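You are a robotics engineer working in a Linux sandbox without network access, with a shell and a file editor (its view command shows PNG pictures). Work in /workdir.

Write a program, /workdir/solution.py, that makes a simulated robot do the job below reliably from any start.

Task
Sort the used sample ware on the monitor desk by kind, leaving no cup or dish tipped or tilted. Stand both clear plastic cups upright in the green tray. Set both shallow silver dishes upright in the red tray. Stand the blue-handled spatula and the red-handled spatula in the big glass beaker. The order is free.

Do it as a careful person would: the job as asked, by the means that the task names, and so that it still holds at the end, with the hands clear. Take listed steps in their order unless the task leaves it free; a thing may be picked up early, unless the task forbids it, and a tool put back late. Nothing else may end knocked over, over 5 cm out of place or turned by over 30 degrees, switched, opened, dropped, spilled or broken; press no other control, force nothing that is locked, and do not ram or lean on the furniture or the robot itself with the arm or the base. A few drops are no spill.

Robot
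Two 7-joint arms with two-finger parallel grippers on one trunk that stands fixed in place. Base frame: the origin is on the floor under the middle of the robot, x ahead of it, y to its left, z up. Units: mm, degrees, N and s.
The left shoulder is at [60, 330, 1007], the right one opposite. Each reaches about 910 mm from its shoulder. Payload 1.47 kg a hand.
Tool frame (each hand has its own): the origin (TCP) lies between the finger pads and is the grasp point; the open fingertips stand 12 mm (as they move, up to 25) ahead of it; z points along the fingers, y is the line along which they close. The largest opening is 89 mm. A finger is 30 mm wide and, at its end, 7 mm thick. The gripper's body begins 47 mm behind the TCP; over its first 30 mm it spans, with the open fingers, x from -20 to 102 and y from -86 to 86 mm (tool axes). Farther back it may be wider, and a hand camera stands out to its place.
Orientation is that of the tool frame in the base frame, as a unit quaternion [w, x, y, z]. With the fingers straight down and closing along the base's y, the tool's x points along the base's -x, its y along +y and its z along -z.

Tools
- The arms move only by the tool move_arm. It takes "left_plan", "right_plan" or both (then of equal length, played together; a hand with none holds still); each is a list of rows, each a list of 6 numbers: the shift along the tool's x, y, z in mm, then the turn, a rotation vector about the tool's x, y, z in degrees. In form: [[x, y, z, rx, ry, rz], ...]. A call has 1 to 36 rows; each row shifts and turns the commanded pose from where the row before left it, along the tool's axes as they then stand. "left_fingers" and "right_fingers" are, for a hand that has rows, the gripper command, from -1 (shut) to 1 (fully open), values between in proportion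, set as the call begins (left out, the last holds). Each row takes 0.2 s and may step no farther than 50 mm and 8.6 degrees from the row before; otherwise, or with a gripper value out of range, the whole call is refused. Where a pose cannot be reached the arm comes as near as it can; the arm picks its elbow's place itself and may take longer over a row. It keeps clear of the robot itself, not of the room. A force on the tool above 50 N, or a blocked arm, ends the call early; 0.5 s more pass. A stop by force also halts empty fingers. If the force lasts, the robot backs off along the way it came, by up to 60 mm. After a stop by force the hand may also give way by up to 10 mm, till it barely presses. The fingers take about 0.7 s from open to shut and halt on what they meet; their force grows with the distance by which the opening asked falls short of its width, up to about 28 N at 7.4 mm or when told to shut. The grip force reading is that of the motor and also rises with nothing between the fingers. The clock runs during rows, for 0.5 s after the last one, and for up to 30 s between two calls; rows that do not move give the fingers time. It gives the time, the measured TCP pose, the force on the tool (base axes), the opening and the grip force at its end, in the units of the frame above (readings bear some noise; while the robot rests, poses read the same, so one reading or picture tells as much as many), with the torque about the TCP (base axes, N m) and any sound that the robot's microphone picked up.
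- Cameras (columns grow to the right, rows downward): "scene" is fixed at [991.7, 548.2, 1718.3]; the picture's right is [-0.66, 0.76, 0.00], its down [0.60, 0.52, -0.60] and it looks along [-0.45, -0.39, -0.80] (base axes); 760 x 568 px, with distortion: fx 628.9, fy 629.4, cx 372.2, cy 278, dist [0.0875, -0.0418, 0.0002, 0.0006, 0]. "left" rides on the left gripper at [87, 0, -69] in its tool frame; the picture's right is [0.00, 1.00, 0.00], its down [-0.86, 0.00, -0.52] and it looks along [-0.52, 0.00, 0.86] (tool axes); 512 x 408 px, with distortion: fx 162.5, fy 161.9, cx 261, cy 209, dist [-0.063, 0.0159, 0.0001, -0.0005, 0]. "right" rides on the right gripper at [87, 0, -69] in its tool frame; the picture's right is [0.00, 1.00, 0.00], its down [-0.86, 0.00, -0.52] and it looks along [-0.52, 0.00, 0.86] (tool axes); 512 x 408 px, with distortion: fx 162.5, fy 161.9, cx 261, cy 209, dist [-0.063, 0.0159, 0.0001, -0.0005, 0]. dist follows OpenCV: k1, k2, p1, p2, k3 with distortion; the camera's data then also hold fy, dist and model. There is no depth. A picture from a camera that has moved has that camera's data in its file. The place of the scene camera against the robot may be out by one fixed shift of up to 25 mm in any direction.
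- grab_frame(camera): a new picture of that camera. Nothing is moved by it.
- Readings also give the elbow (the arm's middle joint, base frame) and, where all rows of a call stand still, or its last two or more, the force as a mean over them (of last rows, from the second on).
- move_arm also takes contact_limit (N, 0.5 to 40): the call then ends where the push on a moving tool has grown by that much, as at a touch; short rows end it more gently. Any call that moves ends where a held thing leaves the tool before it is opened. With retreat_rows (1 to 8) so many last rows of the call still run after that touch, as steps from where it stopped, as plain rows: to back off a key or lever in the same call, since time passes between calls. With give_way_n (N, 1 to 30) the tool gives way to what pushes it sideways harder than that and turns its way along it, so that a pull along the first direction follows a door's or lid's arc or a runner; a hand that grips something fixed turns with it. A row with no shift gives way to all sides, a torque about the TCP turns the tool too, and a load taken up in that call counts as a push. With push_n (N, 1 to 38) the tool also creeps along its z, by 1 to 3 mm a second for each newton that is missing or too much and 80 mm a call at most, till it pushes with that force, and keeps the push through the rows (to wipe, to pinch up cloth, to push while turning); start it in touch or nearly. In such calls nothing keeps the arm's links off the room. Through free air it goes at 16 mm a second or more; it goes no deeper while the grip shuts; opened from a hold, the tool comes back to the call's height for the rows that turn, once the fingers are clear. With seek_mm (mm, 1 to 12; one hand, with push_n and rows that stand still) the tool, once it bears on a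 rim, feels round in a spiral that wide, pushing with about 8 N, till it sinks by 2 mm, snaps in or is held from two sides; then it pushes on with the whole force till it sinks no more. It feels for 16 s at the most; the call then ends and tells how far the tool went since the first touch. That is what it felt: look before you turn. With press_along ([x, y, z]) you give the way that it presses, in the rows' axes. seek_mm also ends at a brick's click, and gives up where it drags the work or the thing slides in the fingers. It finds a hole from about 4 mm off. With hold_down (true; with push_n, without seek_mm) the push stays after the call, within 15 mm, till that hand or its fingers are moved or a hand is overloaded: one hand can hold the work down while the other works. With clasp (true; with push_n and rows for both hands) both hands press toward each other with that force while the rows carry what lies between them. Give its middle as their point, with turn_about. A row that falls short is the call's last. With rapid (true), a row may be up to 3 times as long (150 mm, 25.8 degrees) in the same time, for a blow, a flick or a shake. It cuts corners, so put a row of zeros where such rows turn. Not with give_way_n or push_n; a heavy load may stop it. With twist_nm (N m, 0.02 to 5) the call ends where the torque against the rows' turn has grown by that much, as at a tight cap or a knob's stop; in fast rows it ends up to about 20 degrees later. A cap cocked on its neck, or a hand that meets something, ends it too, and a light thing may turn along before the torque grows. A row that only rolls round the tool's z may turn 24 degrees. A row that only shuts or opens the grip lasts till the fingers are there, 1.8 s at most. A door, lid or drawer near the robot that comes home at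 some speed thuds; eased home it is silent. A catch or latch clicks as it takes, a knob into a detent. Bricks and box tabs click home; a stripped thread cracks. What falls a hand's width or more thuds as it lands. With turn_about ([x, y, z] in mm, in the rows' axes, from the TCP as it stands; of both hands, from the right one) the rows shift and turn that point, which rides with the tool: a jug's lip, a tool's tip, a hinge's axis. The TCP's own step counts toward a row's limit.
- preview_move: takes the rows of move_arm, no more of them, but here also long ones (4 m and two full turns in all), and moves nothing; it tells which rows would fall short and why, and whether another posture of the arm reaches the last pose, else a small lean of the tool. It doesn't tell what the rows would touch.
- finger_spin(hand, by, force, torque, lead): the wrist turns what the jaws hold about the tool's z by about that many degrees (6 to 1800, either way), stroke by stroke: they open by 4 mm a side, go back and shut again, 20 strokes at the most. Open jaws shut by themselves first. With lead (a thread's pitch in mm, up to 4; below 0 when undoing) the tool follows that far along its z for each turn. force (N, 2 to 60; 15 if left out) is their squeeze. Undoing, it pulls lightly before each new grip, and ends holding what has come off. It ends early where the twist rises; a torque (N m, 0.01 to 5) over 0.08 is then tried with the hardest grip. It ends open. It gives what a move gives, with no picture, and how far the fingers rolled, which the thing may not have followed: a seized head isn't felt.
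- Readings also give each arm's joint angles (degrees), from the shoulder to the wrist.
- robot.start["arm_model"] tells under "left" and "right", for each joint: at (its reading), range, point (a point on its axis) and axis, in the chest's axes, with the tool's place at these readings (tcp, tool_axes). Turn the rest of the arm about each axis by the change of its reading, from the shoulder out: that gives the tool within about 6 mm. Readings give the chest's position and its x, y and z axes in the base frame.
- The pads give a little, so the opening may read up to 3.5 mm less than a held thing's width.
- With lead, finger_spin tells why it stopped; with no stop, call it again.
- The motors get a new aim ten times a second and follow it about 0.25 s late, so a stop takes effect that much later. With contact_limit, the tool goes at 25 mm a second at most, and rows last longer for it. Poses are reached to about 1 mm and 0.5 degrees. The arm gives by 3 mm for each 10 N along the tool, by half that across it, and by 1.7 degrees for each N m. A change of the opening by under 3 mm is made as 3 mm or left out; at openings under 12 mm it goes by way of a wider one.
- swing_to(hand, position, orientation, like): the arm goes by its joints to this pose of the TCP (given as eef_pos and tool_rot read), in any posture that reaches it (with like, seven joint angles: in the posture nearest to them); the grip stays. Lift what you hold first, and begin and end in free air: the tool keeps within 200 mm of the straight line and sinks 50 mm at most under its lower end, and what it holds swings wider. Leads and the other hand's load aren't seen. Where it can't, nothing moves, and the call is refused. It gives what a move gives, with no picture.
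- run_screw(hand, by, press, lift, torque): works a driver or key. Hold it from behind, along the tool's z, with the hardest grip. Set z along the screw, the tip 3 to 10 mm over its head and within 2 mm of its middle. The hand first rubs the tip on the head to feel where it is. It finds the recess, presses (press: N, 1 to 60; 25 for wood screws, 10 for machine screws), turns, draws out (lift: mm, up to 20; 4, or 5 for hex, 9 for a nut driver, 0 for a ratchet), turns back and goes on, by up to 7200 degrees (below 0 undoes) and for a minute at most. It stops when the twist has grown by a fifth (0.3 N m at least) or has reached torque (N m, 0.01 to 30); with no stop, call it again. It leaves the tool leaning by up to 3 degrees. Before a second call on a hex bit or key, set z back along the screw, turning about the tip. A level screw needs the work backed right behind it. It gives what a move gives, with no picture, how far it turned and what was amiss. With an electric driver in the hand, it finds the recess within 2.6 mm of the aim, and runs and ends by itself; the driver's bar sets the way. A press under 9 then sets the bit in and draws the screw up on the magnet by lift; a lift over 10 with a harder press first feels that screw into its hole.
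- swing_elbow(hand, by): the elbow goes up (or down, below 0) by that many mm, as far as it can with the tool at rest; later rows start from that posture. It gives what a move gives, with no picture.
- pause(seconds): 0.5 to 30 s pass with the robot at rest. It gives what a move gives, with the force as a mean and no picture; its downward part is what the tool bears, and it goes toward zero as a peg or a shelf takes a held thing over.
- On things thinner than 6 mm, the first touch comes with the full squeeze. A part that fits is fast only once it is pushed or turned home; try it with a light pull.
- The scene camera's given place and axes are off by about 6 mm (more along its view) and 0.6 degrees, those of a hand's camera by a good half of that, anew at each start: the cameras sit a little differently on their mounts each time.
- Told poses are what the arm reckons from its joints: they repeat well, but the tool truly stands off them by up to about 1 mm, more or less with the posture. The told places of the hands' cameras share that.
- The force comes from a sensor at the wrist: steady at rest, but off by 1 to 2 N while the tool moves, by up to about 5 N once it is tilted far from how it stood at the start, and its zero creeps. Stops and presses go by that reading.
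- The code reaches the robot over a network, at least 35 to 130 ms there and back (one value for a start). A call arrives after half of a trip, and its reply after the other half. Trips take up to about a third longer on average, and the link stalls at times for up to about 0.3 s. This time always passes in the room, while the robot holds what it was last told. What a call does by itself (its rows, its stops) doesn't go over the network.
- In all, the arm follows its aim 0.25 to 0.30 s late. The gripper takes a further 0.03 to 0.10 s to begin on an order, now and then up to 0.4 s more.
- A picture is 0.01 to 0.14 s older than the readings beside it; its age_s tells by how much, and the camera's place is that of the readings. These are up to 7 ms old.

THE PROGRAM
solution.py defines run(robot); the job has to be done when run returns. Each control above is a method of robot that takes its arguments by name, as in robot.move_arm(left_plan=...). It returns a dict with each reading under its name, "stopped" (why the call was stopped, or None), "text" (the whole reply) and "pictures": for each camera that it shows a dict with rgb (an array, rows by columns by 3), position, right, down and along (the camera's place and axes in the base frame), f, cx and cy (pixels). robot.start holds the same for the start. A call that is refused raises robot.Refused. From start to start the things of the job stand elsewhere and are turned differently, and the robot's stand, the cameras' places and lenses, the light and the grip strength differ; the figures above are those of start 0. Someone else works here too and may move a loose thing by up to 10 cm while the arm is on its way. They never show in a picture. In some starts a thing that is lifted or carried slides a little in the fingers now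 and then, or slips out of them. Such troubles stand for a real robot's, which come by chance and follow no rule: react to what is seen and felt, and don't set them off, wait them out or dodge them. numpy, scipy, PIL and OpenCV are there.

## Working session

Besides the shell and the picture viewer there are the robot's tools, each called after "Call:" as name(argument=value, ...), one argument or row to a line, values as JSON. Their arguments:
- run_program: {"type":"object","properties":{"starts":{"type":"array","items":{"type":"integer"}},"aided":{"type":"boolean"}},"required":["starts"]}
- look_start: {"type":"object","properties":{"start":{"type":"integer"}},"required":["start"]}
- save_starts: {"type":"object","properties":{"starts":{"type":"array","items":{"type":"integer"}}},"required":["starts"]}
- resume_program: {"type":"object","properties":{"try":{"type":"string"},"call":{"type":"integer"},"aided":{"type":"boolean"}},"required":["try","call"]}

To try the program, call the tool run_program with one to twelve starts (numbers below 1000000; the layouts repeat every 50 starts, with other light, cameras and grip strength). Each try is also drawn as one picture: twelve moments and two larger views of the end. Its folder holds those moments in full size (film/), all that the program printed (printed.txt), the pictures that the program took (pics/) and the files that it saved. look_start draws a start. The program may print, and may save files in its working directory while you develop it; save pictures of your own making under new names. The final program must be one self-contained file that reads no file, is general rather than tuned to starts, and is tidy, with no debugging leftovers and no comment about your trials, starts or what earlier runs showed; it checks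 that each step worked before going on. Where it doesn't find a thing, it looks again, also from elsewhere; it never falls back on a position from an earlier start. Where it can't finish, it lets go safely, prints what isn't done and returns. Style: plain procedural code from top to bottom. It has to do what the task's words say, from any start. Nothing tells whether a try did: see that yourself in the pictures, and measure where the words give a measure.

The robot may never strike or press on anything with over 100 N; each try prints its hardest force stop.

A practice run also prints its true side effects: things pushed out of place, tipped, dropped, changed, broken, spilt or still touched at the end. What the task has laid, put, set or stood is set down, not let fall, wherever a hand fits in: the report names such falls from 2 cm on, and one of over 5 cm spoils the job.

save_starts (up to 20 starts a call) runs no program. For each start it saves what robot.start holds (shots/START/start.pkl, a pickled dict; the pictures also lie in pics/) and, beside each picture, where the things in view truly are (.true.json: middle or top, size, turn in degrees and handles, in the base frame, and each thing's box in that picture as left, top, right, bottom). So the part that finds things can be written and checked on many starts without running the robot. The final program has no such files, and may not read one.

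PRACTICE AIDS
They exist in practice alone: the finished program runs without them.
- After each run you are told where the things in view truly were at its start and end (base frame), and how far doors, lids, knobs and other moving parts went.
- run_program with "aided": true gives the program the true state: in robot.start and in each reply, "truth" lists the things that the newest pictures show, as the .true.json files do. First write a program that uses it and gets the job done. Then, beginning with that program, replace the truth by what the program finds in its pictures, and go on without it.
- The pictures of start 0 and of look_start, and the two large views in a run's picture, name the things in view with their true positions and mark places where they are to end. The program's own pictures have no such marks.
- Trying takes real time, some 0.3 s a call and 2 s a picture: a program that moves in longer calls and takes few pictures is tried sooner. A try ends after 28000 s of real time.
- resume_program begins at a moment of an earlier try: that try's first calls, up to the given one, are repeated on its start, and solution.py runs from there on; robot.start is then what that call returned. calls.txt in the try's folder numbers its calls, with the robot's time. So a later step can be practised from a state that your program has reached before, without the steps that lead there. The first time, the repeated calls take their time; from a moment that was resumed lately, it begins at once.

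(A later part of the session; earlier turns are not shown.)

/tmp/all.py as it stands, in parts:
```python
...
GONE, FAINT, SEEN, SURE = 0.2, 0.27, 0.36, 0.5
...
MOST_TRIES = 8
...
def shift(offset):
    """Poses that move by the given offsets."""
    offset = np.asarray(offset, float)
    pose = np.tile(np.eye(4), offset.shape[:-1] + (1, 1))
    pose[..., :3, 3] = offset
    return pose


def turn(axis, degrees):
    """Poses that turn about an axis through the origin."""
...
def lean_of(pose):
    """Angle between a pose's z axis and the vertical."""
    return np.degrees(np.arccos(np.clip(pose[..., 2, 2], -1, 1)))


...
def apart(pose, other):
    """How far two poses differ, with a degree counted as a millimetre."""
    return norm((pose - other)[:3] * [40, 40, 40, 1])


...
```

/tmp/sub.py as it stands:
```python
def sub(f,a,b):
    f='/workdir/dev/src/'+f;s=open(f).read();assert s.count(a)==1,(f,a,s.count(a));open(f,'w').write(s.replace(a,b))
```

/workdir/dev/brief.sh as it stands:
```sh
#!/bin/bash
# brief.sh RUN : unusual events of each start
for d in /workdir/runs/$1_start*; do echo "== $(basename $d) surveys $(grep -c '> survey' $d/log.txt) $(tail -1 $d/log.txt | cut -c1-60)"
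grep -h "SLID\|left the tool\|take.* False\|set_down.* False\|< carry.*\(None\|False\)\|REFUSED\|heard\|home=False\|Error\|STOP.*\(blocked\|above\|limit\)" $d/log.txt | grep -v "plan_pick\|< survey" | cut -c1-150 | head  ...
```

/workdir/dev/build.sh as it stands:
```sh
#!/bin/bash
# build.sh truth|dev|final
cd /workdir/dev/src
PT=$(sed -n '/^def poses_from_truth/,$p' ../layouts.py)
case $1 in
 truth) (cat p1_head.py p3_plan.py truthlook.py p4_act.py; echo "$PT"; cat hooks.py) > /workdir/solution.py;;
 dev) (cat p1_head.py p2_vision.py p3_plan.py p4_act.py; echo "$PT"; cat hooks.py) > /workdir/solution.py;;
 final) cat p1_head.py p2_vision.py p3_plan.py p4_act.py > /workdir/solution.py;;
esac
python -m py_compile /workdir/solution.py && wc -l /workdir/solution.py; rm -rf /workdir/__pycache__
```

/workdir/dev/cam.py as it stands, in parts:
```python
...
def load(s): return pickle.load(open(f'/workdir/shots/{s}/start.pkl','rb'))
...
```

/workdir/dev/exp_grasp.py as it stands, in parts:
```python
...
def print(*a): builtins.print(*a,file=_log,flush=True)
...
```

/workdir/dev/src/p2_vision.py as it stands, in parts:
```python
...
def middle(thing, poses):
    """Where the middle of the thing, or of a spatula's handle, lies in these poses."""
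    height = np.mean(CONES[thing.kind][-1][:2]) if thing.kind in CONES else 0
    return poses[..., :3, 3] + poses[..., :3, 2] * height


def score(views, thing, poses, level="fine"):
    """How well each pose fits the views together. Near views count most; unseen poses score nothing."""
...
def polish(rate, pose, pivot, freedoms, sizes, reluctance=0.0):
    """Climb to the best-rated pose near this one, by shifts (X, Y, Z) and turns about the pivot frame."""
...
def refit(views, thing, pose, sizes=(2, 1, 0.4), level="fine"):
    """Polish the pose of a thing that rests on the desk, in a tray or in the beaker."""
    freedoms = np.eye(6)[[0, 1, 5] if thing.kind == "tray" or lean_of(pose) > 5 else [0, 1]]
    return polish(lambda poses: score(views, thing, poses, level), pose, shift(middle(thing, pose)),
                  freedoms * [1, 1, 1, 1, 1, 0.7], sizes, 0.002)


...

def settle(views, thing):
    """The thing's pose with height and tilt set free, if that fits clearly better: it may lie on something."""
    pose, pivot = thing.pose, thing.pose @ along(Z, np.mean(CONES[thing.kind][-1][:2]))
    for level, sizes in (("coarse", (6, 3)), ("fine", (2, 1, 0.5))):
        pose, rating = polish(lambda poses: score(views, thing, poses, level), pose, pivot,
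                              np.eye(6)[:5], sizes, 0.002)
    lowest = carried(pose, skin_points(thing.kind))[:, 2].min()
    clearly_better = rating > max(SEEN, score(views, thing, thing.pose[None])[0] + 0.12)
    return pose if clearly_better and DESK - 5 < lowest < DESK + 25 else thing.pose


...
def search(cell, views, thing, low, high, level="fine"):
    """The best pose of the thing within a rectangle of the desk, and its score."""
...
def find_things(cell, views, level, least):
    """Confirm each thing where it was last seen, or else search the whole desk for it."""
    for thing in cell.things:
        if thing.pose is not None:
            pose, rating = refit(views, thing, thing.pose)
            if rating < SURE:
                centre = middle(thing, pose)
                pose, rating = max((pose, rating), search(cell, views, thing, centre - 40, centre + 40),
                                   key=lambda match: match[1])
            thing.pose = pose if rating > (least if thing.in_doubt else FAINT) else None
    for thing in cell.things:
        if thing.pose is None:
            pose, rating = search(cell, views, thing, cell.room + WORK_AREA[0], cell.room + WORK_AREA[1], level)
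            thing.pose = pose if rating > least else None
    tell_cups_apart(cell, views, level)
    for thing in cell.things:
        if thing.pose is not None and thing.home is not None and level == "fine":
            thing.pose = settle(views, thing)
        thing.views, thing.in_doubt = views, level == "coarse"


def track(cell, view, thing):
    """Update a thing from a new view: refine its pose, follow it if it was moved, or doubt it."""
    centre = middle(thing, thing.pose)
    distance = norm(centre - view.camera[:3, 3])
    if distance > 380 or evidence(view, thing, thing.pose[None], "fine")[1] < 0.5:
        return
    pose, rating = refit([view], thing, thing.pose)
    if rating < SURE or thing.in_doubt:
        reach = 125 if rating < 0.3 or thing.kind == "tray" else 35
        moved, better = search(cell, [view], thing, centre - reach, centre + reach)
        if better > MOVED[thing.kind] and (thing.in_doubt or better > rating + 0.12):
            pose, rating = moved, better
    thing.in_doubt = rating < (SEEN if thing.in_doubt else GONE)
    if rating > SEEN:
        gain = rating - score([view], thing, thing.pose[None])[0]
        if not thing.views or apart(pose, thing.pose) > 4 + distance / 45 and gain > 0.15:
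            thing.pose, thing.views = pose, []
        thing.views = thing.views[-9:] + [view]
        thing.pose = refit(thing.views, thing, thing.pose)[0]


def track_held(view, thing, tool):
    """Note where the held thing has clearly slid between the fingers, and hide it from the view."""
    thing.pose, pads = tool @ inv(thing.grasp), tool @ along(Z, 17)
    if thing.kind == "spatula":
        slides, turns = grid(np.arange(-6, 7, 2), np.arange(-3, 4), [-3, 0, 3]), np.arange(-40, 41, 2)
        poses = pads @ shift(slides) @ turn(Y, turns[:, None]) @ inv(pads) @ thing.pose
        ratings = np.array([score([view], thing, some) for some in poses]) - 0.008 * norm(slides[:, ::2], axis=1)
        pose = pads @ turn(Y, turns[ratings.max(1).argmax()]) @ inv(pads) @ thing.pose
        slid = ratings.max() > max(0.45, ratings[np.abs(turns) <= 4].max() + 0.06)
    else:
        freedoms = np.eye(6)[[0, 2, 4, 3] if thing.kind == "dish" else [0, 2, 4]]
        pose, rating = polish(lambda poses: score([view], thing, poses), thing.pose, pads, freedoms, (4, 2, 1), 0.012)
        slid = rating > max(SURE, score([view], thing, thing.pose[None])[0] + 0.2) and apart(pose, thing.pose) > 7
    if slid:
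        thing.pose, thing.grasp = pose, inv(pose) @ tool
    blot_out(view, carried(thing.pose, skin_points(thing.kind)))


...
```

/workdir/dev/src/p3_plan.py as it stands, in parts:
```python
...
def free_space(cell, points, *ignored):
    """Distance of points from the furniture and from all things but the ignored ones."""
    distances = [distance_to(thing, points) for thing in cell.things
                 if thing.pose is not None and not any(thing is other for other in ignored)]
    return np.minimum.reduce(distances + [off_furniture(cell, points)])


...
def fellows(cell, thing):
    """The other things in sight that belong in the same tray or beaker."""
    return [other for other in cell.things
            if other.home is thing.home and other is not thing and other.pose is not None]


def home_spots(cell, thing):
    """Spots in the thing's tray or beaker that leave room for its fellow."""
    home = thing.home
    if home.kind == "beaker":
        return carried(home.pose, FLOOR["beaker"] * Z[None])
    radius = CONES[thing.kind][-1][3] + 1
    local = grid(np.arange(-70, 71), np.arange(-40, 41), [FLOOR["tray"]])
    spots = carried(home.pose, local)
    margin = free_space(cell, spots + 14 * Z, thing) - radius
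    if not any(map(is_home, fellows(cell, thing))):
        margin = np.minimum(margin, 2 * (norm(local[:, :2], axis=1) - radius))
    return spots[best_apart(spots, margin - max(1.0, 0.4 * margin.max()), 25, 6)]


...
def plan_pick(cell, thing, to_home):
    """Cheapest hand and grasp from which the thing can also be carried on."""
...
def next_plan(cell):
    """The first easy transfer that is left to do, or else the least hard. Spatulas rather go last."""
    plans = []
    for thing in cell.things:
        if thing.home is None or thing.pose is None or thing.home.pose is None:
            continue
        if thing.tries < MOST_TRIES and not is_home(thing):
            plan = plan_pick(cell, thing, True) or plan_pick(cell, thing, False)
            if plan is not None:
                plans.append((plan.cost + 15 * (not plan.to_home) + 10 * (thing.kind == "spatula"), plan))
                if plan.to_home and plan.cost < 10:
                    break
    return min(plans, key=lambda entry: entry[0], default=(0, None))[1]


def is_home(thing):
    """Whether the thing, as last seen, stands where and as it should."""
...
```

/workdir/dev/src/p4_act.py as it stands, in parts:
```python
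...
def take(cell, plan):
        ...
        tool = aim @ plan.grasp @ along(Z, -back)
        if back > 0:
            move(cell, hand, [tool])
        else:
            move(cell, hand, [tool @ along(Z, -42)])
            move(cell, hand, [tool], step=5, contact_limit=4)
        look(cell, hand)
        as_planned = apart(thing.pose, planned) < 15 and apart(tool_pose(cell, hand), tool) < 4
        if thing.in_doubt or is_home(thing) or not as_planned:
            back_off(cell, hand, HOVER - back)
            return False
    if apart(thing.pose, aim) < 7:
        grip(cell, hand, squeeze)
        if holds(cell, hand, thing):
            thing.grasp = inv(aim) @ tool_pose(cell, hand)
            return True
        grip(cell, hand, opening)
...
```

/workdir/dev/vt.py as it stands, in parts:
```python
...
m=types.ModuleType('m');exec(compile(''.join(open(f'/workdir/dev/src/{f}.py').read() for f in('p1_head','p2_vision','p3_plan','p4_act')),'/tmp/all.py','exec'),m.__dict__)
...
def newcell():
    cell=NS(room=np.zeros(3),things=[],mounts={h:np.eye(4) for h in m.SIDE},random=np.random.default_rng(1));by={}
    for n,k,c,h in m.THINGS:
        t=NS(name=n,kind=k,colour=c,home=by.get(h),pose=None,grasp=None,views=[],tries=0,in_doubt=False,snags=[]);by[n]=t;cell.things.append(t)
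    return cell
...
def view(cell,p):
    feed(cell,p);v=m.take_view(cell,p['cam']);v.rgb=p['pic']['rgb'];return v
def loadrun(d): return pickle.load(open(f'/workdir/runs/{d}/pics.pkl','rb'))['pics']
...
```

View /tmp/a.png

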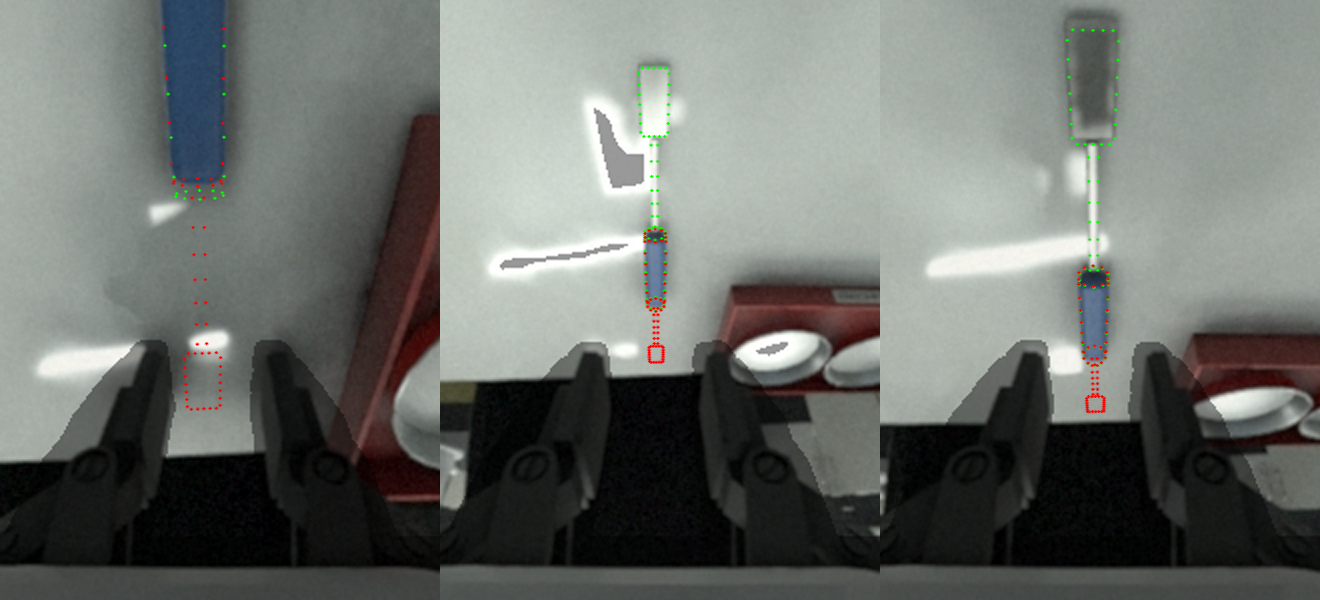

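```bash
cd /workdir; export OMP_NUM_THREADS=1 OPENBLAS_NUM_THREADS=1; python - <<'E'
exec(open('/tmp/sub.py').read())
sub('p2_vision.py','''def settle(views, thing):''','''def confirm(views, thing):
    """Refit the thing where it was last seen. One that lies is also tried end for end."""
    centre = shift(middle(thing, thing.pose))
    poses = centre @ turn(Z, [0, 180] if lean_of(thing.pose) > 60 else [0]) @ inv(centre) @ thing.pose
    return max((refit(views, thing, pose) for pose in poses), key=lambda match: match[1])


def settle(views, thing):''')
sub('p2_vision.py','''            pose, rating = refit(views, thing, thing.pose)
''','''            pose, rating = confirm(views, thing)
''')
sub('p2_vision.py','''        thing.pose = refit(thing.views, thing, thing.pose)[0]
''','''        thing.pose = confirm(thing.views, thing)[0]
''')
sub('p3_plan.py','''def home_spots(cell, thing):
    """Spots in the thing's tray or beaker that leave room for its fellow."""''','''def home_spots(cell, thing, least=1.0):
    """Spots in the thing's tray or beaker, with some least margin, that leave room for its fellow."""''')
sub('p3_plan.py','margin - max(1.0, 0.4 * margin.max())','margin - max(least, 0.4 * margin.max())')
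sub('p3_plan.py','''        if thing.tries < MOST_TRIES and not is_home(thing):
            plan = plan_pick(cell, thing, True) or plan_pick(cell, thing, False)
            if plan is not None:
                plans.append((plan.cost + 15 * (not plan.to_home) + 10 * (thing.kind == "spatula"), plan))
''','''        if thing.tries < MOST_TRIES and not may_stay(cell, thing):
            plan = plan_pick(cell, thing, True) or plan_pick(cell, thing, False)
            if plan is not None:
                detour = 0 if plan.to_home else 15 if len(home_spots(cell, thing)) > 0 else 50
                plans.append((plan.cost + detour + 10 * (thing.kind == "spatula"), plan))
''')
s=open('/workdir/dev/src/p3_plan.py').read()
s=s.rstrip('\n')+'''


def may_stay(cell, thing):
    """Whether the thing is at home and not in the way of a fellow that is still to come."""
    return is_home(thing) and all(is_home(fellow) or len(home_spots(cell, fellow, 2.5)) > 0
                                  for fellow in fellows(cell, thing))


'''
open('/workdir/dev/src/p3_plan.py','w').write(s)
sub('p4_act.py','if thing.in_doubt or is_home(thing) or not as_planned:','if thing.in_doubt or may_stay(cell, thing) or not as_planned:')
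E
dev/build.sh dev; sed -n '/> put tall cup/,/< put tall/p' runs/018_start105/log.txt | cut -c1-170
cat > /tmp/m1.py <<'E'
import sys,re,glob; sys.path.insert(0,'/workdir/dev')
from vt import *
from numpy.linalg import norm
# margin left for the second dish after the first was set down, by the program's own estimates
out=[]
for f in sorted(glob.glob('/workdir/runs/01[5-8]*/log.txt')):
    s=open(f).read();P=None
    mm=re.search(r'~ (\w+) dish .*\((\d+),(-\d+),79\d l0\).*\n(?:.*~.*\n)*< put \w+ dish home=True',s)
    tr=re.search(r'red\((\d+),(-\d+),\d+ y(-?\d+)',s);e=re.search(r'red tray:\((\d+),(-\d+)',s)
    if not(mm and tr): continue
    cell=newcell();T=cell.things;T[1].pose=m.shift([float(e[1]),float(e[2]),785])@m.turn(m.Z,float(tr[3]));T[5].pose=m.shift([float(mm[2]),float(mm[3]),788]);T[6].pose=m.shift([500,100,785])
    S=m.home_spots(cell,T[6],0.1);out.append(round(float((m.free_space(cell,S+14*m.Z,T[6])-45).max()),1) if len(S) else None)
print(out)
E
python /tmp/m1.py
```

```text
1253 /workdir/solution.py
> put tall cup
 #37 t86 move l [636, 45, 906]  gap 38.1  tall(636,44,876 y23 t1)
 #38 pic 11 left 
 > carry left tall cup True
  #39 t92 move l [577, 353, 906] [6, 7, -10, 121, 8, 43, -29] gap 38.1  tall(578,352,876 y33 t1)
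  #40 pic 12 left 
  #41 t95 move l [613, 478, 906]  gap 38.1  tall(614,477,876 y38 t1)
  #42 pic 13 left 
 < carry left tall cup True [613.8 477.7 788. ] (2s)
 > set_down left tall cup
  #43 t96 move l [614, 479, 906]  gap 38.1  
  #44 t100 move l [615, 478, 861] [-5, 22, -12, 110, 15, 41, -42] gap 38.1 STOP 14 (left hand): the force on the tool changed by as much as was asked; F[0.1, 0.3, 0.8] ta
 < set_down left tall cup True (0s)
 #45 t102 move l [615, 478, 861]  gap 60.0  
 #46 t103 move l [596, 483, 970]  gap 60.0  
 #47 pic 14 left 
    ~ tall cup   (616,479,831 l0) r0.50 e3
< put tall cup home=True doubt=False (3s)
[5.8, 5.1, 5.2, 5.0, 6.0, 6.6, 6.0, 5.0, 6.0, 4.8, 4.8, 4.0, 4.1, 2.4, 5.0, 5.4, 5.0, 6.0, 5.5, 6.5, 7.0, 6.6, 6.0, 5.0, 5.0]
```

```bash
cd /workdir; sed -i 's/home_spots(cell, fellow, 2.5)/home_spots(cell, fellow, 2.0)/' dev/src/p3_plan.py; dev/build.sh dev; rm -rf dev/src_019; cp -r dev/src dev/src_019
```

```text
1253 /workdir/solution.py
```

Call:
run_program(
  starts=[109,111,116,117,118,119,120,121],
  aided=true,
)

```text
start 109: the program ran to its end; ended at 396 s after 195 calls; force stops 0; side effects: none; picture: runs/019_start109/film.png
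truly, at the start (base frame, mm): tall sample cup middle [601.0, -72.0, 828.0], turned -61.0 degrees; passed tray top [620.0, 384.0, 788.0], turned -16.0 degrees; sample cup middle [679.0, 24.0, 821.0], turned -30.0 degrees; weighing dish middle [520.0, 100.0, 793.0], turned -90.0 degrees; rejected tray top [499.0, -361.0, 788.0], turned 85.0 degrees; weighing dish middle [710.0, -180.0, 793.0], turned -90.0 degrees; lab spatula middle [541.0, -212.0, 791.0], turned -4.0 degrees; mixing beaker middle [480.0, 199.0, 831.0], turned -94.0 degrees; lab spatula middle [486.0, -93.0, 791.0], turned -102.0 degrees; rejected tray middle [499.0, -361.0, 796.0], turned 85.0 degrees
truly, at the end (base frame, mm): tall sample cup middle [585.0, 404.0, 831.0], turned -61.0 degrees; passed tray top [620.0, 384.0, 788.0], turned -16.0 degrees; sample cup middle [656.0, 370.0, 824.0], turned -11.0 degrees; weighing dish middle [492.0, -316.0, 795.0], turned -90.0 degrees; rejected tray top [499.0, -361.0, 788.0], turned 85.0 degrees; weighing dish middle [479.0, -409.0, 795.0], turned 151.0 degrees; lab spatula middle [476.0, 212.0, 856.0], turned -98.0 degrees; mixing beaker middle [480.0, 199.0, 831.0], turned -94.0 degrees; lab spatula middle [489.0, 206.0, 856.0], turned -112.0 degrees; rejected tray middle [499.0, -361.0, 796.0], turned 85.0 degrees; melt flow tester start button middle [569.0, -742.0, 847.0], slid to -0.0 (shut 0.0, open 4.0)
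truly, parts that move: melt flow tester start button slides from 0 (shut) to 4 (open) mm: -0 at the start, -0 to -0 on the way, -0 at the end; melt flow tester heat button slides from 0 (shut) to 4 (open) mm: -0 at the start, -0 to -0 on the way, -0 at the end; melt flow tester purge button slides from 0 (shut) to 4 (open) mm: -0 at the start, -0 to -0 on the way, -0 at the end; melt flow tester cut button slides from 0 (shut) to 4 (open) mm: -0 at the start, -0 to -0 on the way, -0 at the end; near chair seat turns from 0 (shut) to 360 (open) degrees: -0 at the start, -0 to -0 on the way, -0 at the end; computer power button slides from 0 (shut) to 4 (open) mm: -0 at the start, -0 to -0 on the way, -0 at the end
All the ware is sorted.

start 111: the program ran to its end; ended at 501 s after 253 calls; force stops 0; side effects: none; picture: runs/019_start111/film.png
truly, at the start (base frame, mm): tall sample cup middle [659.0, -45.0, 828.0], turned 117.0 degrees; passed tray top [534.0, 343.0, 788.0], turned -25.0 degrees; sample cup middle [628.0, 175.0, 821.0], turned -165.0 degrees; weighing dish middle [520.0, 150.0, 793.0], turned -90.0 degrees; rejected tray top [673.0, -331.0, 788.0], turned 111.0 degrees; weighing dish middle [710.0, -130.0, 793.0], turned -90.0 degrees; lab spatula middle [559.0, 46.0, 791.0], turned 25.0 degrees; mixing beaker middle [730.0, 343.0, 831.0], turned -103.0 degrees; lab spatula middle [530.0, -50.0, 791.0], turned 0.0 degrees; passed tray middle [534.0, 343.0, 796.0], turned -25.0 degrees
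truly, at the end (base frame, mm): tall sample cup middle [504.0, 368.0, 831.0], turned 102.0 degrees; passed tray top [534.0, 343.0, 788.0], turned -25.0 degrees; sample cup middle [570.0, 327.0, 824.0], turned 178.0 degrees; weighing dish middle [642.0, -294.0, 795.0], turned -106.0 degrees; rejected tray top [673.0, -331.0, 788.0], turned 111.0 degrees; weighing dish middle [703.0, -365.0, 795.0], turned -110.0 degrees; lab spatula middle [724.0, 354.0, 853.0], turned -49.0 degrees; mixing beaker middle [730.0, 343.0, 831.0], turned -103.0 degrees; lab spatula middle [742.0, 343.0, 857.0], turned -132.0 degrees; die plug knob middle [713.0, -644.0, 1052.0], slid to 0.0 (shut 0.0, open 35.0); melt flow tester start button middle [569.0, -692.0, 847.0], slid to -0.0 (shut 0.0, open 4.0); melt flow tester heat button middle [569.0, -726.0, 847.0], slid to -0.0 (shut 0.0, open 4.0); passed tray middle [534.0, 343.0, 796.0], turned -25.0 degrees
truly, parts that move: die plug knob slides from 0 (shut) to 35 (open) mm: 0 at the start, 0 to 0 on the way, 0 at the end; melt flow tester start button slides from 0 (shut) to 4 (open) mm: -0 at the start, -0 to -0 on the way, -0 at the end; melt flow tester heat button slides from 0 (shut) to 4 (open) mm: -0 at the start, -0 to -0 on the way, -0 at the end; melt flow tester purge button slides from 0 (shut) to 4 (open) mm: -0 at the start, -0 to -0 on the way, -0 at the end; computer power button slides from 0 (shut) to 4 (open) mm: -0 at the start, -0 to -0 on the way, -0 at the end; melt flow tester cut button slides from 0 (shut) to 4 (open) mm: -0 at the start, -0 to -0 on the way, -0 at the end; melt flow tester power switch turns from 0 (shut) to 24 (open) degrees: -0 at the start, -0 to -0 on the way, -0 at the end; near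 chair seat turns from 0 (shut) to 360 (open) degrees: -0 at the start, -0 to -0 on the way, -0 at the end
All the ware is sorted.

start 116: the program ran to its end; ended at 416 s after 202 calls; force stops 0; side effects: none; picture: runs/019_start116/film.png
truly, at the start (base frame, mm): tall sample cup middle [675.0, -78.0, 828.0], turned -2.0 degrees; passed tray top [525.0, 434.0, 788.0], turned 156.0 degrees; sample cup middle [630.0, -13.0, 821.0], turned 53.0 degrees; weighing dish middle [481.0, 42.0, 793.0], turned 175.0 degrees; rejected tray top [562.0, -360.0, 788.0], turned 78.0 degrees; weighing dish middle [710.0, -230.0, 793.0], turned -90.0 degrees; lab spatula middle [608.0, 111.0, 791.0], turned 79.0 degrees; mixing beaker middle [707.0, 226.0, 831.0], turned 103.0 degrees; lab spatula middle [476.0, -145.0, 791.0], turned -117.0 degrees; rejected tray middle [562.0, -360.0, 796.0], turned 78.0 degrees
truly, at the end (base frame, mm): tall sample cup middle [491.0, 467.0, 831.0], turned 165.0 degrees; passed tray top [525.0, 434.0, 788.0], turned 156.0 degrees; sample cup middle [565.0, 428.0, 824.0], turned 23.0 degrees; weighing dish middle [561.0, -313.0, 795.0], turned -155.0 degrees; rejected tray top [562.0, -360.0, 788.0], turned 78.0 degrees; weighing dish middle [569.0, -407.0, 795.0], turned -120.0 degrees; lab spatula middle [699.0, 216.0, 853.0], turned 54.0 degrees; mixing beaker middle [707.0, 226.0, 831.0], turned 103.0 degrees; lab spatula middle [717.0, 231.0, 855.0], turned -133.0 degrees; passed tray middle [525.0, 434.0, 796.0], turned 156.0 degrees
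truly, parts that move: computer power button slides from 0 (shut) to 4 (open) mm: -0 at the start, -0 to -0 on the way, -0 at the end; melt flow tester start button slides from 0 (shut) to 4 (open) mm: -0 at the start, -0 to -0 on the way, -0 at the end; melt flow tester heat button slides from 0 (shut) to 4 (open) mm: -0 at the start, -0 to -0 on the way, -0 at the end; near chair seat turns from 0 (shut) to 360 (open) degrees: -0 at the start, -0 to -0 on the way, -0 at the end; far chair seat turns from 0 (shut) to 360 (open) degrees: -0 at the start, -0 to -0 on the way, -0 at the end
All the ware is sorted.

start 117: the program ran to its end; ended at 473 s after 240 calls; force stops 0; side effects: none; picture: runs/019_start117/film.png
truly, at the start (base frame, mm): tall sample cup middle [664.0, -11.0, 828.0], turned -67.0 degrees; passed tray top [583.0, 473.0, 788.0], turned -30.0 degrees; sample cup middle [651.0, 183.0, 821.0], turned 156.0 degrees; weighing dish middle [520.0, 150.0, 793.0], turned -90.0 degrees; rejected tray top [544.0, -382.0, 788.0], turned 162.0 degrees; weighing dish middle [710.0, -130.0, 793.0], turned -90.0 degrees; lab spatula middle [554.0, 33.0, 791.0], turned 40.0 degrees; mixing beaker middle [750.0, 147.0, 831.0], turned -40.0 degrees; lab spatula middle [530.0, -50.0, 791.0], turned 0.0 degrees
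truly, at the end (base frame, mm): tall sample cup middle [553.0, 501.0, 831.0], turned -67.0 degrees; passed tray top [583.0, 473.0, 788.0], turned -30.0 degrees; sample cup middle [610.0, 448.0, 824.0], turned 127.0 degrees; weighing dish middle [500.0, -380.0, 795.0], turned -3.0 degrees; rejected tray top [544.0, -382.0, 788.0], turned 162.0 degrees; weighing dish middle [591.0, -402.0, 795.0], turned -119.0 degrees; lab spatula middle [752.0, 136.0, 855.0], turned 120.0 degrees; mixing beaker middle [750.0, 147.0, 831.0], turned -40.0 degrees; lab spatula middle [763.0, 144.0, 857.0], turned 129.0 degrees; melt flow tester start button middle [569.0, -692.0, 847.0], slid to -0.0 (shut 0.0, open 4.0); melt flow tester heat button middle [569.0, -726.0, 847.0], slid to -0.0 (shut 0.0, open 4.0); rejected tray middle [544.0, -382.0, 796.0], turned 162.0 degrees; passed tray middle [583.0, 473.0, 796.0], turned -30.0 degrees; melt flow tester purge button middle [569.0, -760.0, 847.0], slid to -0.0 (shut 0.0, open 4.0)
truly, parts that move: die plug knob slides from 0 (shut) to 35 (open) mm: 0 at the start, 0 to 0 on the way, 0 at the end; melt flow tester start button slides from 0 (shut) to 4 (open) mm: -0 at the start, -0 to -0 on the way, -0 at the end; melt flow tester heat button slides from 0 (shut) to 4 (open) mm: -0 at the start, -0 to -0 on the way, -0 at the end; melt flow tester purge button slides from 0 (shut) to 4 (open) mm: -0 at the start, -0 to -0 on the way, -0 at the end; computer power button slides from 0 (shut) to 4 (open) mm: -0 at the start, -0 to -0 on the way, -0 at the end; melt flow tester cut button slides from 0 (shut) to 4 (open) mm: -0 at the start, -0 to -0 on the way, -0 at the end; melt flow tester power switch turns from 0 (shut)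 to 24 (open) degrees: -0 at the start, -0 to -0 on the way, -0 at the end; near chair seat turns from 0 (shut) to 360 (open) degrees: -0 at the start, -0 to -0 on the way, -0 at the end
All the ware is sorted.

start 118: the program ran to its end; ended at 636 s after 332 calls; force stops 0; side effects: none; picture: runs/019_start118/film.png
truly, at the start (base frame, mm): tall sample cup middle [575.0, -43.0, 828.0], turned -111.0 degrees; passed tray top [505.0, 368.0, 788.0], turned 97.0 degrees; sample cup middle [674.0, 86.0, 821.0], turned 156.0 degrees; weighing dish middle [537.0, 127.0, 793.0], turned -177.0 degrees; rejected tray top [582.0, -407.0, 788.0], turned -124.0 degrees; weighing dish middle [710.0, -180.0, 793.0], turned -90.0 degrees; lab spatula middle [530.0, -20.0, 791.0], turned -90.0 degrees; mixing beaker middle [677.0, 431.0, 831.0], turned -108.0 degrees; lab spatula middle [540.0, -184.0, 791.0], turned 53.0 degrees; passed tray middle [505.0, 368.0, 796.0], turned 97.0 degrees
truly, at the end (base frame, mm): tall sample cup middle [512.0, 409.0, 831.0], turned -160.0 degrees; passed tray top [505.0, 368.0, 788.0], turned 97.0 degrees; sample cup middle [504.0, 331.0, 824.0], turned 96.0 degrees; weighing dish middle [569.0, -452.0, 795.0], turned 122.0 degrees; rejected tray top [582.0, -407.0, 788.0], turned -125.0 degrees; weighing dish middle [626.0, -377.0, 795.0], turned -89.0 degrees; lab spatula middle [681.0, 441.0, 854.0], turned -125.0 degrees; mixing beaker middle [677.0, 431.0, 831.0], turned -108.0 degrees; lab spatula middle [693.0, 431.0, 859.0], turned -124.0 degrees; passed tray middle [505.0, 368.0, 796.0], turned 97.0 degrees; melt flow tester start button middle [569.0, -742.0, 847.0], slid to -0.0 (shut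 0.0, open 4.0); rejected tray middle [582.0, -407.0, 796.0], turned -125.0 degrees
truly, parts that move: melt flow tester start button slides from 0 (shut) to 4 (open) mm: -0 at the start, -0 to -0 on the way, -0 at the end; computer power button slides from 0 (shut) to 4 (open) mm: -0 at the start, -0 to -0 on the way, -0 at the end; melt flow tester heat button slides from 0 (shut) to 4 (open) mm: -0 at the start, -0 to -0 on the way, -0 at the end; melt flow tester purge button slides from 0 (shut) to 4 (open) mm: -0 at the start, -0 to -0 on the way, -0 at the end; near chair seat turns from 0 (shut) to 360 (open) degrees: -0 at the start, -0 to -0 on the way, -0 at the end; die plug knob slides from 0 (shut) to 35 (open) mm: 0 at the start, 0 to 0 on the way, 0 at the end
All the ware is sorted.

start 119: the program ran to its end; ended at 847 s after 425 calls; force stops 0; side effects: none; picture: runs/019_start119/film.png
truly, at the start (base frame, mm): tall sample cup middle [665.0, -111.0, 828.0], turned 76.0 degrees; passed tray top [562.0, 305.0, 788.0], turned 92.0 degrees; sample cup middle [636.0, 89.0, 821.0], turned -111.0 degrees; weighing dish middle [522.0, 66.0, 793.0], turned 2.0 degrees; rejected tray top [526.0, -431.0, 788.0], turned 36.0 degrees; weighing dish middle [710.0, -230.0, 793.0], turned -90.0 degrees; lab spatula middle [530.0, -70.0, 791.0], turned -90.0 degrees; mixing beaker middle [733.0, 320.0, 831.0], turned 51.0 degrees; lab spatula middle [601.0, -98.0, 791.0], turned 97.0 degrees; passed tray middle [562.0, 305.0, 796.0], turned 92.0 degrees
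truly, at the end (base frame, mm): tall sample cup middle [570.0, 346.0, 831.0], turned 132.0 degrees; passed tray top [562.0, 305.0, 788.0], turned 92.0 degrees; sample cup middle [557.0, 267.0, 824.0], turned 174.0 degrees; weighing dish middle [556.0, -393.0, 795.0], turned 12.0 degrees; rejected tray top [526.0, -431.0, 788.0], turned 36.0 degrees; weighing dish middle [500.0, -468.0, 795.0], turned -125.0 degrees; lab spatula middle [731.0, 307.0, 853.0], turned 70.0 degrees; mixing beaker middle [733.0, 320.0, 831.0], turned 51.0 degrees; lab spatula middle [729.0, 319.0, 860.0], turned 100.0 degrees; rejected tray middle [526.0, -431.0, 796.0], turned 36.0 degrees; die plug knob middle [712.0, -744.0, 1052.0], slid to 0.0 (shut 0.0, open 35.0)
truly, parts that move: die plug knob slides from 0 (shut) to 35 (open) mm: 0 at the start, 0 to 0 on the way, 0 at the end; computer power button slides from 0 (shut) to 4 (open) mm: -0 at the start, -0 to -0 on the way, -0 at the end; melt flow tester start button slides from 0 (shut) to 4 (open) mm: -0 at the start, -0 to -0 on the way, -0 at the end; melt flow tester heat button slides from 0 (shut) to 4 (open) mm: -0 at the start, -0 to -0 on the way, -0 at the end; near chair seat turns from 0 (shut) to 360 (open) degrees: -0 at the start, -0 to -0 on the way, -0 at the end
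All the ware is sorted.

start 120: the program ran to its end; ended at 577 s after 286 calls; force stops 0; side effects: none; picture: runs/019_start120/film.png
truly, at the start (base frame, mm): tall sample cup middle [680.0, -28.0, 828.0], turned 156.0 degrees; passed tray top [726.0, 446.0, 788.0], turned 88.0 degrees; sample cup middle [613.0, 118.0, 821.0], turned 179.0 degrees; weighing dish middle [520.0, 150.0, 793.0], turned -90.0 degrees; rejected tray top [525.0, -343.0, 788.0], turned -115.0 degrees; weighing dish middle [710.0, -130.0, 793.0], turned -90.0 degrees; lab spatula middle [506.0, 39.0, 791.0], turned 146.0 degrees; mixing beaker middle [739.0, 217.0, 831.0], turned 94.0 degrees; lab spatula middle [573.0, -76.0, 791.0], turned 178.0 degrees; die plug knob middle [713.0, -644.0, 1052.0], slid to 0.0 (shut 0.0, open 35.0); melt flow tester start button middle [569.0, -692.0, 847.0], slid to -0.0 (shut 0.0, open 4.0); melt flow tester heat button middle [569.0, -726.0, 847.0], slid to -0.0 (shut 0.0, open 4.0); melt flow tester purge button middle [569.0, -760.0, 847.0], slid to -0.0 (shut 0.0, open 4.0); melt flow tester cut button middle [569.0, -794.0, 847.0], slid to -0.0 (shut 0.0, open 4.0); rejected tray middle [525.0, -343.0, 796.0], turned -115.0 degrees; melt flow tester power switch middle [568.0, -827.0, 846.0], turned to -0.0 degrees (shut 0.0, open 24.0)
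truly, at the end (base frame, mm): tall sample cup middle [712.0, 480.0, 831.0], turned -120.0 degrees; passed tray top [726.0, 446.0, 788.0], turned 88.0 degrees; sample cup middle [710.0, 400.0, 824.0], turned -106.0 degrees; weighing dish middle [559.0, -308.0, 795.0], turned 143.0 degrees; rejected tray top [525.0, -343.0, 788.0], turned -115.0 degrees; weighing dish middle [496.0, -378.0, 795.0], turned 62.0 degrees; lab spatula middle [756.0, 215.0, 859.0], turned -134.0 degrees; mixing beaker middle [739.0, 217.0, 831.0], turned 94.0 degrees; lab spatula middle [743.0, 227.0, 855.0], turned -137.0 degrees; melt flow tester start button middle [569.0, -692.0, 847.0], slid to -0.0 (shut 0.0, open 4.0); melt flow tester heat button middle [569.0, -726.0, 847.0], slid to -0.0 (shut 0.0, open 4.0); rejected tray middle [525.0, -343.0, 796.0], turned -115.0 degrees; melt flow tester purge button middle [569.0, -760.0, 847.0], slid to -0.0 (shut 0.0, open 4.0)
truly, parts that move: die plug knob slides from 0 (shut) to 35 (open) mm: 0 at the start, 0 to 0 on the way, 0 at the end; melt flow tester start button slides from 0 (shut) to 4 (open) mm: -0 at the start, -0 to -0 on the way, -0 at the end; melt flow tester heat button slides from 0 (shut) to 4 (open) mm: -0 at the start, -0 to -0 on the way, -0 at the end; melt flow tester purge button slides from 0 (shut) to 4 (open) mm: -0 at the start, -0 to -0 on the way, -0 at the end; melt flow tester cut button slides from 0 (shut) to 4 (open) mm: -0 at the start, -0 to -0 on the way, -0 at the end; melt flow tester power switch turns from 0 (shut) to 24 (open) degrees: -0 at the start, -0 to -0 on the way, -0 at the end; computer power button slides from 0 (shut) to 4 (open) mm: -0 at the start, -0 to -0 on the way, -0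 at the end; near chair seat turns from 0 (shut) to 360 (open) degrees: -0 at the start, -0 to -0 on the way, -0 at the end
All the ware is sorted.

start 121: the program ran to its end; ended at 467 s after 226 calls; force stops 0; side effects: none; picture: runs/019_start121/film.png
truly, at the start (base frame, mm): tall sample cup middle [663.0, 40.0, 828.0], turned -50.0 degrees; passed tray top [523.0, 364.0, 788.0], turned -6.0 degrees; sample cup middle [643.0, 190.0, 821.0], turned -77.0 degrees; weighing dish middle [520.0, 150.0, 793.0], turned -90.0 degrees; rejected tray top [549.0, -384.0, 788.0], turned -162.0 degrees; weighing dish middle [710.0, -130.0, 793.0], turned -90.0 degrees; lab spatula middle [551.0, -64.0, 791.0], turned 123.0 degrees; mixing beaker middle [771.0, 242.0, 831.0], turned -164.0 degrees; lab spatula middle [474.0, -98.0, 791.0], turned 89.0 degrees
truly, at the end (base frame, mm): tall sample cup middle [565.0, 369.0, 831.0], turned -49.0 degrees; passed tray top [523.0, 364.0, 788.0], turned -6.0 degrees; sample cup middle [489.0, 363.0, 824.0], turned -78.0 degrees; weighing dish middle [597.0, -380.0, 795.0], turned 150.0 degrees; rejected tray top [549.0, -384.0, 788.0], turned -162.0 degrees; weighing dish middle [514.0, -414.0, 795.0], turned 179.0 degrees; lab spatula middle [785.0, 236.0, 858.0], turned -145.0 degrees; mixing beaker middle [771.0, 242.0, 831.0], turned -164.0 degrees; lab spatula middle [778.0, 251.0, 855.0], turned -145.0 degrees; melt flow tester start button middle [569.0, -692.0, 847.0], slid to -0.0 (shut 0.0, open 4.0); passed tray middle [523.0, 364.0, 796.0], turned -6.0 degrees; melt flow tester heat button middle [569.0, -726.0, 847.0], slid to -0.0 (shut 0.0, open 4.0); rejected tray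 middle [549.0, -384.0, 796.0], turned -162.0 degrees
truly, parts that move: die plug knob slides from 0 (shut) to 35 (open) mm: 0 at the start, 0 to 0 on the way, 0 at the end; melt flow tester start button slides from 0 (shut) to 4 (open) mm: -0 at the start, -0 to -0 on the way, -0 at the end; melt flow tester heat button slides from 0 (shut) to 4 (open) mm: -0 at the start, -0 to -0 on the way, -0 at the end; melt flow tester purge button slides from 0 (shut) to 4 (open) mm: -0 at the start, -0 to -0 on the way, -0 at the end; computer power button slides from 0 (shut) to 4 (open) mm: -0 at the start, -0 to -0 on the way, -0 at the end; melt flow tester cut button slides from 0 (shut) to 4 (open) mm: -0 at the start, -0 to -0 on the way, -0 at the end; melt flow tester power switch turns from 0 (shut) to 24 (open) degrees: -0 at the start, -0 to -0 on the way, -0 at the end; near chair seat turns from 0 (shut) to 360 (open) degrees: -0 at the start, -0 to -0 on the way, -0 at the end
All the ware is sorted.
```

```bash
cd /workdir; dev/brief.sh 019 16 | cut -c1-130; for s in 111 119; do echo "--- $s"; grep "^[<>] \(take\|put\)\|DOUBT\|MOVED [0-9][0-9]\|^> survey" runs/019_start$s/log.txt | grep -v "^> \(take\|put\)" | cut -c1-90 | tr '\n' ';' | sed 's/  */ /g'; echo; done
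```

```text
== 019_start109 surveys 2 cpu 128
< take short cup False (1s)
== 019_start111 surveys 3 cpu 142
 < carry left red spatula True None (2s)
 < carry left red spatula False [696.   51.4 791. ] (2s)
< put red spatula home=False doubt=False (5s)
== 019_start116 surveys 2 cpu 140
     ~ SLID tall cup 7 lean 6
 < carry left tall cup True None (2s)
     ~ SLID tall cup 7 lean 6
 < carry left tall cup True None (2s)
< take blue spatula False (1s)
== 019_start117 surveys 3 cpu 147
     ~ SLID first dish 6 lean 5
 < carry right first dish True None (1s)
  #131 t272 move l [563, 66, 924] [26, 21, -1, 97, 8, 62, 84] gap 0.0 STOP 9 (left hand): the held thing left the tool; the comman
 < carry left blue spatula True None (1s)
< put blue spatula home=False doubt=True (1s)
== 019_start118 surveys 5 cpu 197
  #151 t326 move r [498, -162, 860]  gap 0.0 STOP 5 (right hand): the held thing left the tool; the commanded pose is no F[0.0, 0.
 < carry right red spatula False None (1s)
< put red spatula home=False doubt=True (2s)
  #198 t408 move l [509, 86, 912] [17, 34, 10, 78, 6, 95, 22] gap 0.0 STOP 16 (left hand): the held thing left the tool; the comma
 < carry left red spatula True None (1s)
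< put red spatula home=False doubt=True (2s)
  #247 t492 move l [516, 125, 885] [24, 8, 1, 123, -2, 44, 15] gap 0.0 STOP 6 (left hand): the held thing left the tool; the comma
 < carry left red spatula True None (1s)
< put red spatula home=False doubt=True (2s)
== 019_start119 surveys 7 cpu 383
< take second dish False (2s)
< take second dish False (1s)
  #148 t309 move r [647, -116, 862] [30, 35, -4, 88, -21, 58, 8] gap 0.0 STOP 16 (right hand): the held thing left the tool; the c
 < carry right first dish True None (1s)
< put first dish home=False doubt=True (2s)
  #218 t447 move l [561, 40, 884] [25, 21, -5, 110, 50, 50, -107] gap 0.0 STOP 5 (left hand): the held thing left the tool; the co
 < carry left blue spatula True None (1s)
< put blue spatula home=False doubt=True (2s)
  #288 t598 move r [570, -124, 860]  gap 0.0 STOP 5 (right hand): the held thing left the tool; the commanded pose is no F[0.5, 0.
 < carry right red spatula False None (1s)
< put red spatula home=False doubt=True (2s)
 < carry right red spatula False [600.   51.1 791. ] (2s)
< put red spatula home=False doubt=False (3s)
== 019_start120 surveys 4 cpu 189
< take first dish False (2s)
< take first dish False (1s)
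  #156 t337 move l [537, 211, 863] [26, 8, -18, 129, 34, 39, 2] gap 0.0 STOP 7 (left hand): the held thing left the tool; the comm
 < carry left first dish True None (0s)
< put first dish home=False doubt=True (1s)
== 019_start121 surveys 3 cpu 206
< take red spatula False (2s)
< take red spatula False (1s)
--- 111
> survey ;< take tall cup True (2s); ~ tall cup MOVED 15 (506,370,830 l0) r0.62 e3;< put tall cup home=True doubt=False (3s);< take short cup True (2s); ~ short cup MOVED 15 (572,327,824 l0) r0.64 e2;< put short cup home=True doubt=False (4s);< take second dish True (3s); ~ second dish MOVED 16 (702,-363,796 l0) r0.54 e2;< put second dish home=True doubt=False (3s);< take blue spatula True (2s); ~ blue spatula MOVED 117 (710,360,893 l30) r0.56 e8;< put blue spatula home=True doubt=False (4s);< take first dish True (2s); ~ first dish MOVED 15 (642,-295,796 l0) r0.66 e1;< put first dish home=True doubt=False (2s);< take red spatula True (1s); ~ blue spatula MOVED 29 (708,365,890 l34) r0.58 e4; ~ beaker DOUBT (732,341,831 l0) r0.12 e3; ~ beaker DOUBT (732,341,831 l0) r0.00 e3; ~ beaker DOUBT (732,341,831 l0) r0.00 e3; ~ beaker DOUBT (732,341,831 l0) r0.00 e3;< put red spatula home=False doubt=False (5s);> survey ;< take red spatula True (2s); ~ red spatula MOVED 52 (759,359,892 l31) r0.60 e3; ~ blue spatula MOVED 13 (708,356,894 l30) r0.50 e15;< put red spatula home=True doubt=False (4s);> survey ;
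--- 119
> survey ;< take tall cup True (2s); ~ tall cup MOVED 57 (572,344,830 l0) r0.55 e3;< put tall cup home=True doubt=False (3s);< take short cup True (3s);< put short cup home=True doubt=False (4s); ~ second dish MOVED 44 (673,-251,792 l0) r0.56 e12;< take second dish False (2s); ~ second dish MOVED 34 (644,-268,792 l0) r0.66 e2;< take second dish False (1s);> survey ;< take second dish True (2s); ~ second dish MOVED 29 (500,-469,796 l0) r0.63 e1;< put second dish home=True doubt=False (2s);< take first dish True (2s);< put first dish home=False doubt=True (2s);> survey ;< take first dish True (2s); ~ first dish MOVED 15 (557,-393,796 l0) r0.65 e1;< put first dish home=True doubt=False (2s);< take blue spatula True (2s);< put blue spatula home=False doubt=True (2s);> survey ;< take blue spatula True (2s); ~ blue spatula MOVED 113 (722,284,893 l30) r0.61 e5;< put blue spatula home=True doubt=False (3s);< take red spatula True (2s);< put red spatula home=False doubt=True (2s);> survey ;< take red spatula True (1s);< put red spatula home=False doubt=False (3s);> survey ;< take red spatula True (2s); ~ tall cup DOUBT (572,346,830 l0) r-0.00 e2; ~ red spatula MOVED 32 (740,286,904 l17) r0.52 e19;< put red spatula home=True doubt=False (4s);> survey ;
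```

```bash
cd /workdir; sed -n '/> put tall cup/,/< put tall/p' runs/019_start116/log.txt | grep -v " pic " | cut -c1-150;  grep -B5 -A12 "SLID first dish" runs/019_start117/log.txt | grep -v " pic "| cut -c1-150; grep -c "SLID.*\(cup\|dish\)" runs/01[5-9]*/log.txt | grep -v ":0"
```

```text
> put tall cup
 #58 t124 move l [675, -80, 905]  gap 37.3  tall(674,-79,876 y-1 t1)
 > carry left tall cup True
  #60 t131 move l [497, 340, 905] [48, 5, -39, 124, -24, 62, 121] gap 37.3  tall(497,338,875 y128 t1)
     ~ SLID tall cup 7 lean 6
 < carry left tall cup True None (2s)
 > carry left tall cup True
  #63 t134 move l [495, 359, 906]  gap 37.3  tall(494,357,875 y132 t1)
  #65 t138 move l [487, 468, 907] [40, 18, -50, 114, -14, 70, 125] gap 37.3  tall(486,469,877 y158 t6)
     ~ SLID tall cup 7 lean 6
 < carry left tall cup True None (2s)
 > carry left tall cup True
  #68 t143 move l [489, 468, 907] [39, 15, -50, 116, -12, 68, 124] gap 36.3  tall(490,467,880 y165 t1)
 < carry left tall cup True [489.7 467.  788. ] (1s)
 > set_down left tall cup
  #70 t144 move l [489, 468, 907]  gap 36.3  
  #71 t148 move l [490, 468, 858] [36, 20, -48, 119, -9, 59, 123] gap 36.3 STOP 14 (left hand): the force on the tool changed by as much as was asked;
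 < set_down left tall cup True (0s)
 #72 t150 move l [490, 468, 858]  gap 59.6  
 #73 t151 move l [519, 432, 956]  gap 59.6  
    ~ tall cup  MOVED 111 (491,468,830 l0) r0.70 e1
< put tall cup home=True doubt=False (6s)
 > carry right first dish True
  #84 t169 move r [550, -248, 864] [8, 25, -2, 99, 10, 74, -68] gap 4.3  dish(506,-232,842 y-39 t2)
  #86 t172 move r [543, -382, 861]  gap 4.3  dish(497,-383,839 y-18 t2)
     ~ SLID first dish 6 lean 5
 < carry right first dish True None (1s)
 > carry right first dish True
  #89 t177 move r [544, -368, 866] [-2, 24, -2, 100, -1, 75, -109] gap 4.3  dish(500,-378,843 y-3 t3)
 < carry right first dish True [ 497.2 -382.   788. ] (1s)
 > set_down right first dish
  #91 t178 move r [544, -368, 866]  gap 4.3  
  #92 t181 move r [544, -368, 819] [-3, 28, -1, 102, -1, 69, -109] gap 4.3 STOP 13 (right hand): the force on the tool changed by as much as was asked
 < set_down right first dish True (0s)
 #93 t183 move r [544, -368, 820]  gap 14.8  dish(500,-380,795 y-3 t0)
 #94 t184 move r [581, -366, 924]  gap 14.8  
runs/015_start71/log.txt:1
runs/018_start110/log.txt:1
runs/019_start116/log.txt:2
runs/019_start117/log.txt:1
```

```bash
cd /workdir; export OMP_NUM_THREADS=1 OPENBLAS_NUM_THREADS=1; python - <<'E'
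exec(open('/tmp/sub.py').read())
sub('p2_vision.py','''        freedoms = np.eye(6)[[0, 2, 4, 3] if thing.kind == "dish" else [0, 2, 4]]
        pose, rating = polish(lambda poses: score([view], thing, poses), thing.pose, pads, freedoms, (4, 2, 1), 0.012)
        slid = rating > max(SURE, score([view], thing, thing.pose[None])[0] + 0.2) and apart(pose, thing.pose) > 7
''','''        freedoms, least = ([0, 2, 4, 3], 7) if thing.kind == "dish" else ([0, 2, 4], 16)
        pose, rating = polish(lambda poses: score([view], thing, poses), thing.pose, pads,
                              np.eye(6)[freedoms], (4, 2, 1), 0.012)
        slid = rating > max(SURE, score([view], thing, thing.pose[None])[0] + 0.2) and apart(pose, thing.pose) > least
''')
E
dev/build.sh dev; cat > /tmp/f2.py <<'E'
import sys; sys.path.insert(0,'/workdir/dev')
from vt import *
d='018_start109';P=loadrun(d);cell=newcell()
cell.mounts,cell.room,poses=pickle.load(open(f'/tmp/cal_{d}.pkl','rb'))
t=cell.things[-1];t.pose=poses[-1]
for i in (43,44,45,46,47,48):
    m.track(cell,view(cell,P[i]),t);print(i,m.middle(t,t.pose),t.pose[:3,2],t.in_doubt)
E
python /tmp/f2.py; sed -n 86,90p runs/018_start111/calls.txt | cut -c1-150
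```

```text
1254 /workdir/solution.py
43 [ 498.  -209.8  791. ] [-1.   0.1  0. ] False
44 [ 498.  -209.8  791. ] [-1.   0.1  0. ] False
45 [ 597.9 -214.8  791. ] [ 1.  -0.1  0. ] False
46 [ 597.9 -214.8  791. ] [-1.   0.1  0. ] False
47 [ 597.5 -214.8  791. ] [-1.   0.1  0. ] False
48 [ 597.5 -214.8  791. ] [-1.   0.1  0. ] False
86 180.5 s move_arm
87 182.0 s move_arm
88 183.9 s move_arm
89 184.0 s grab_frame
90 185.8 s swing_to
```

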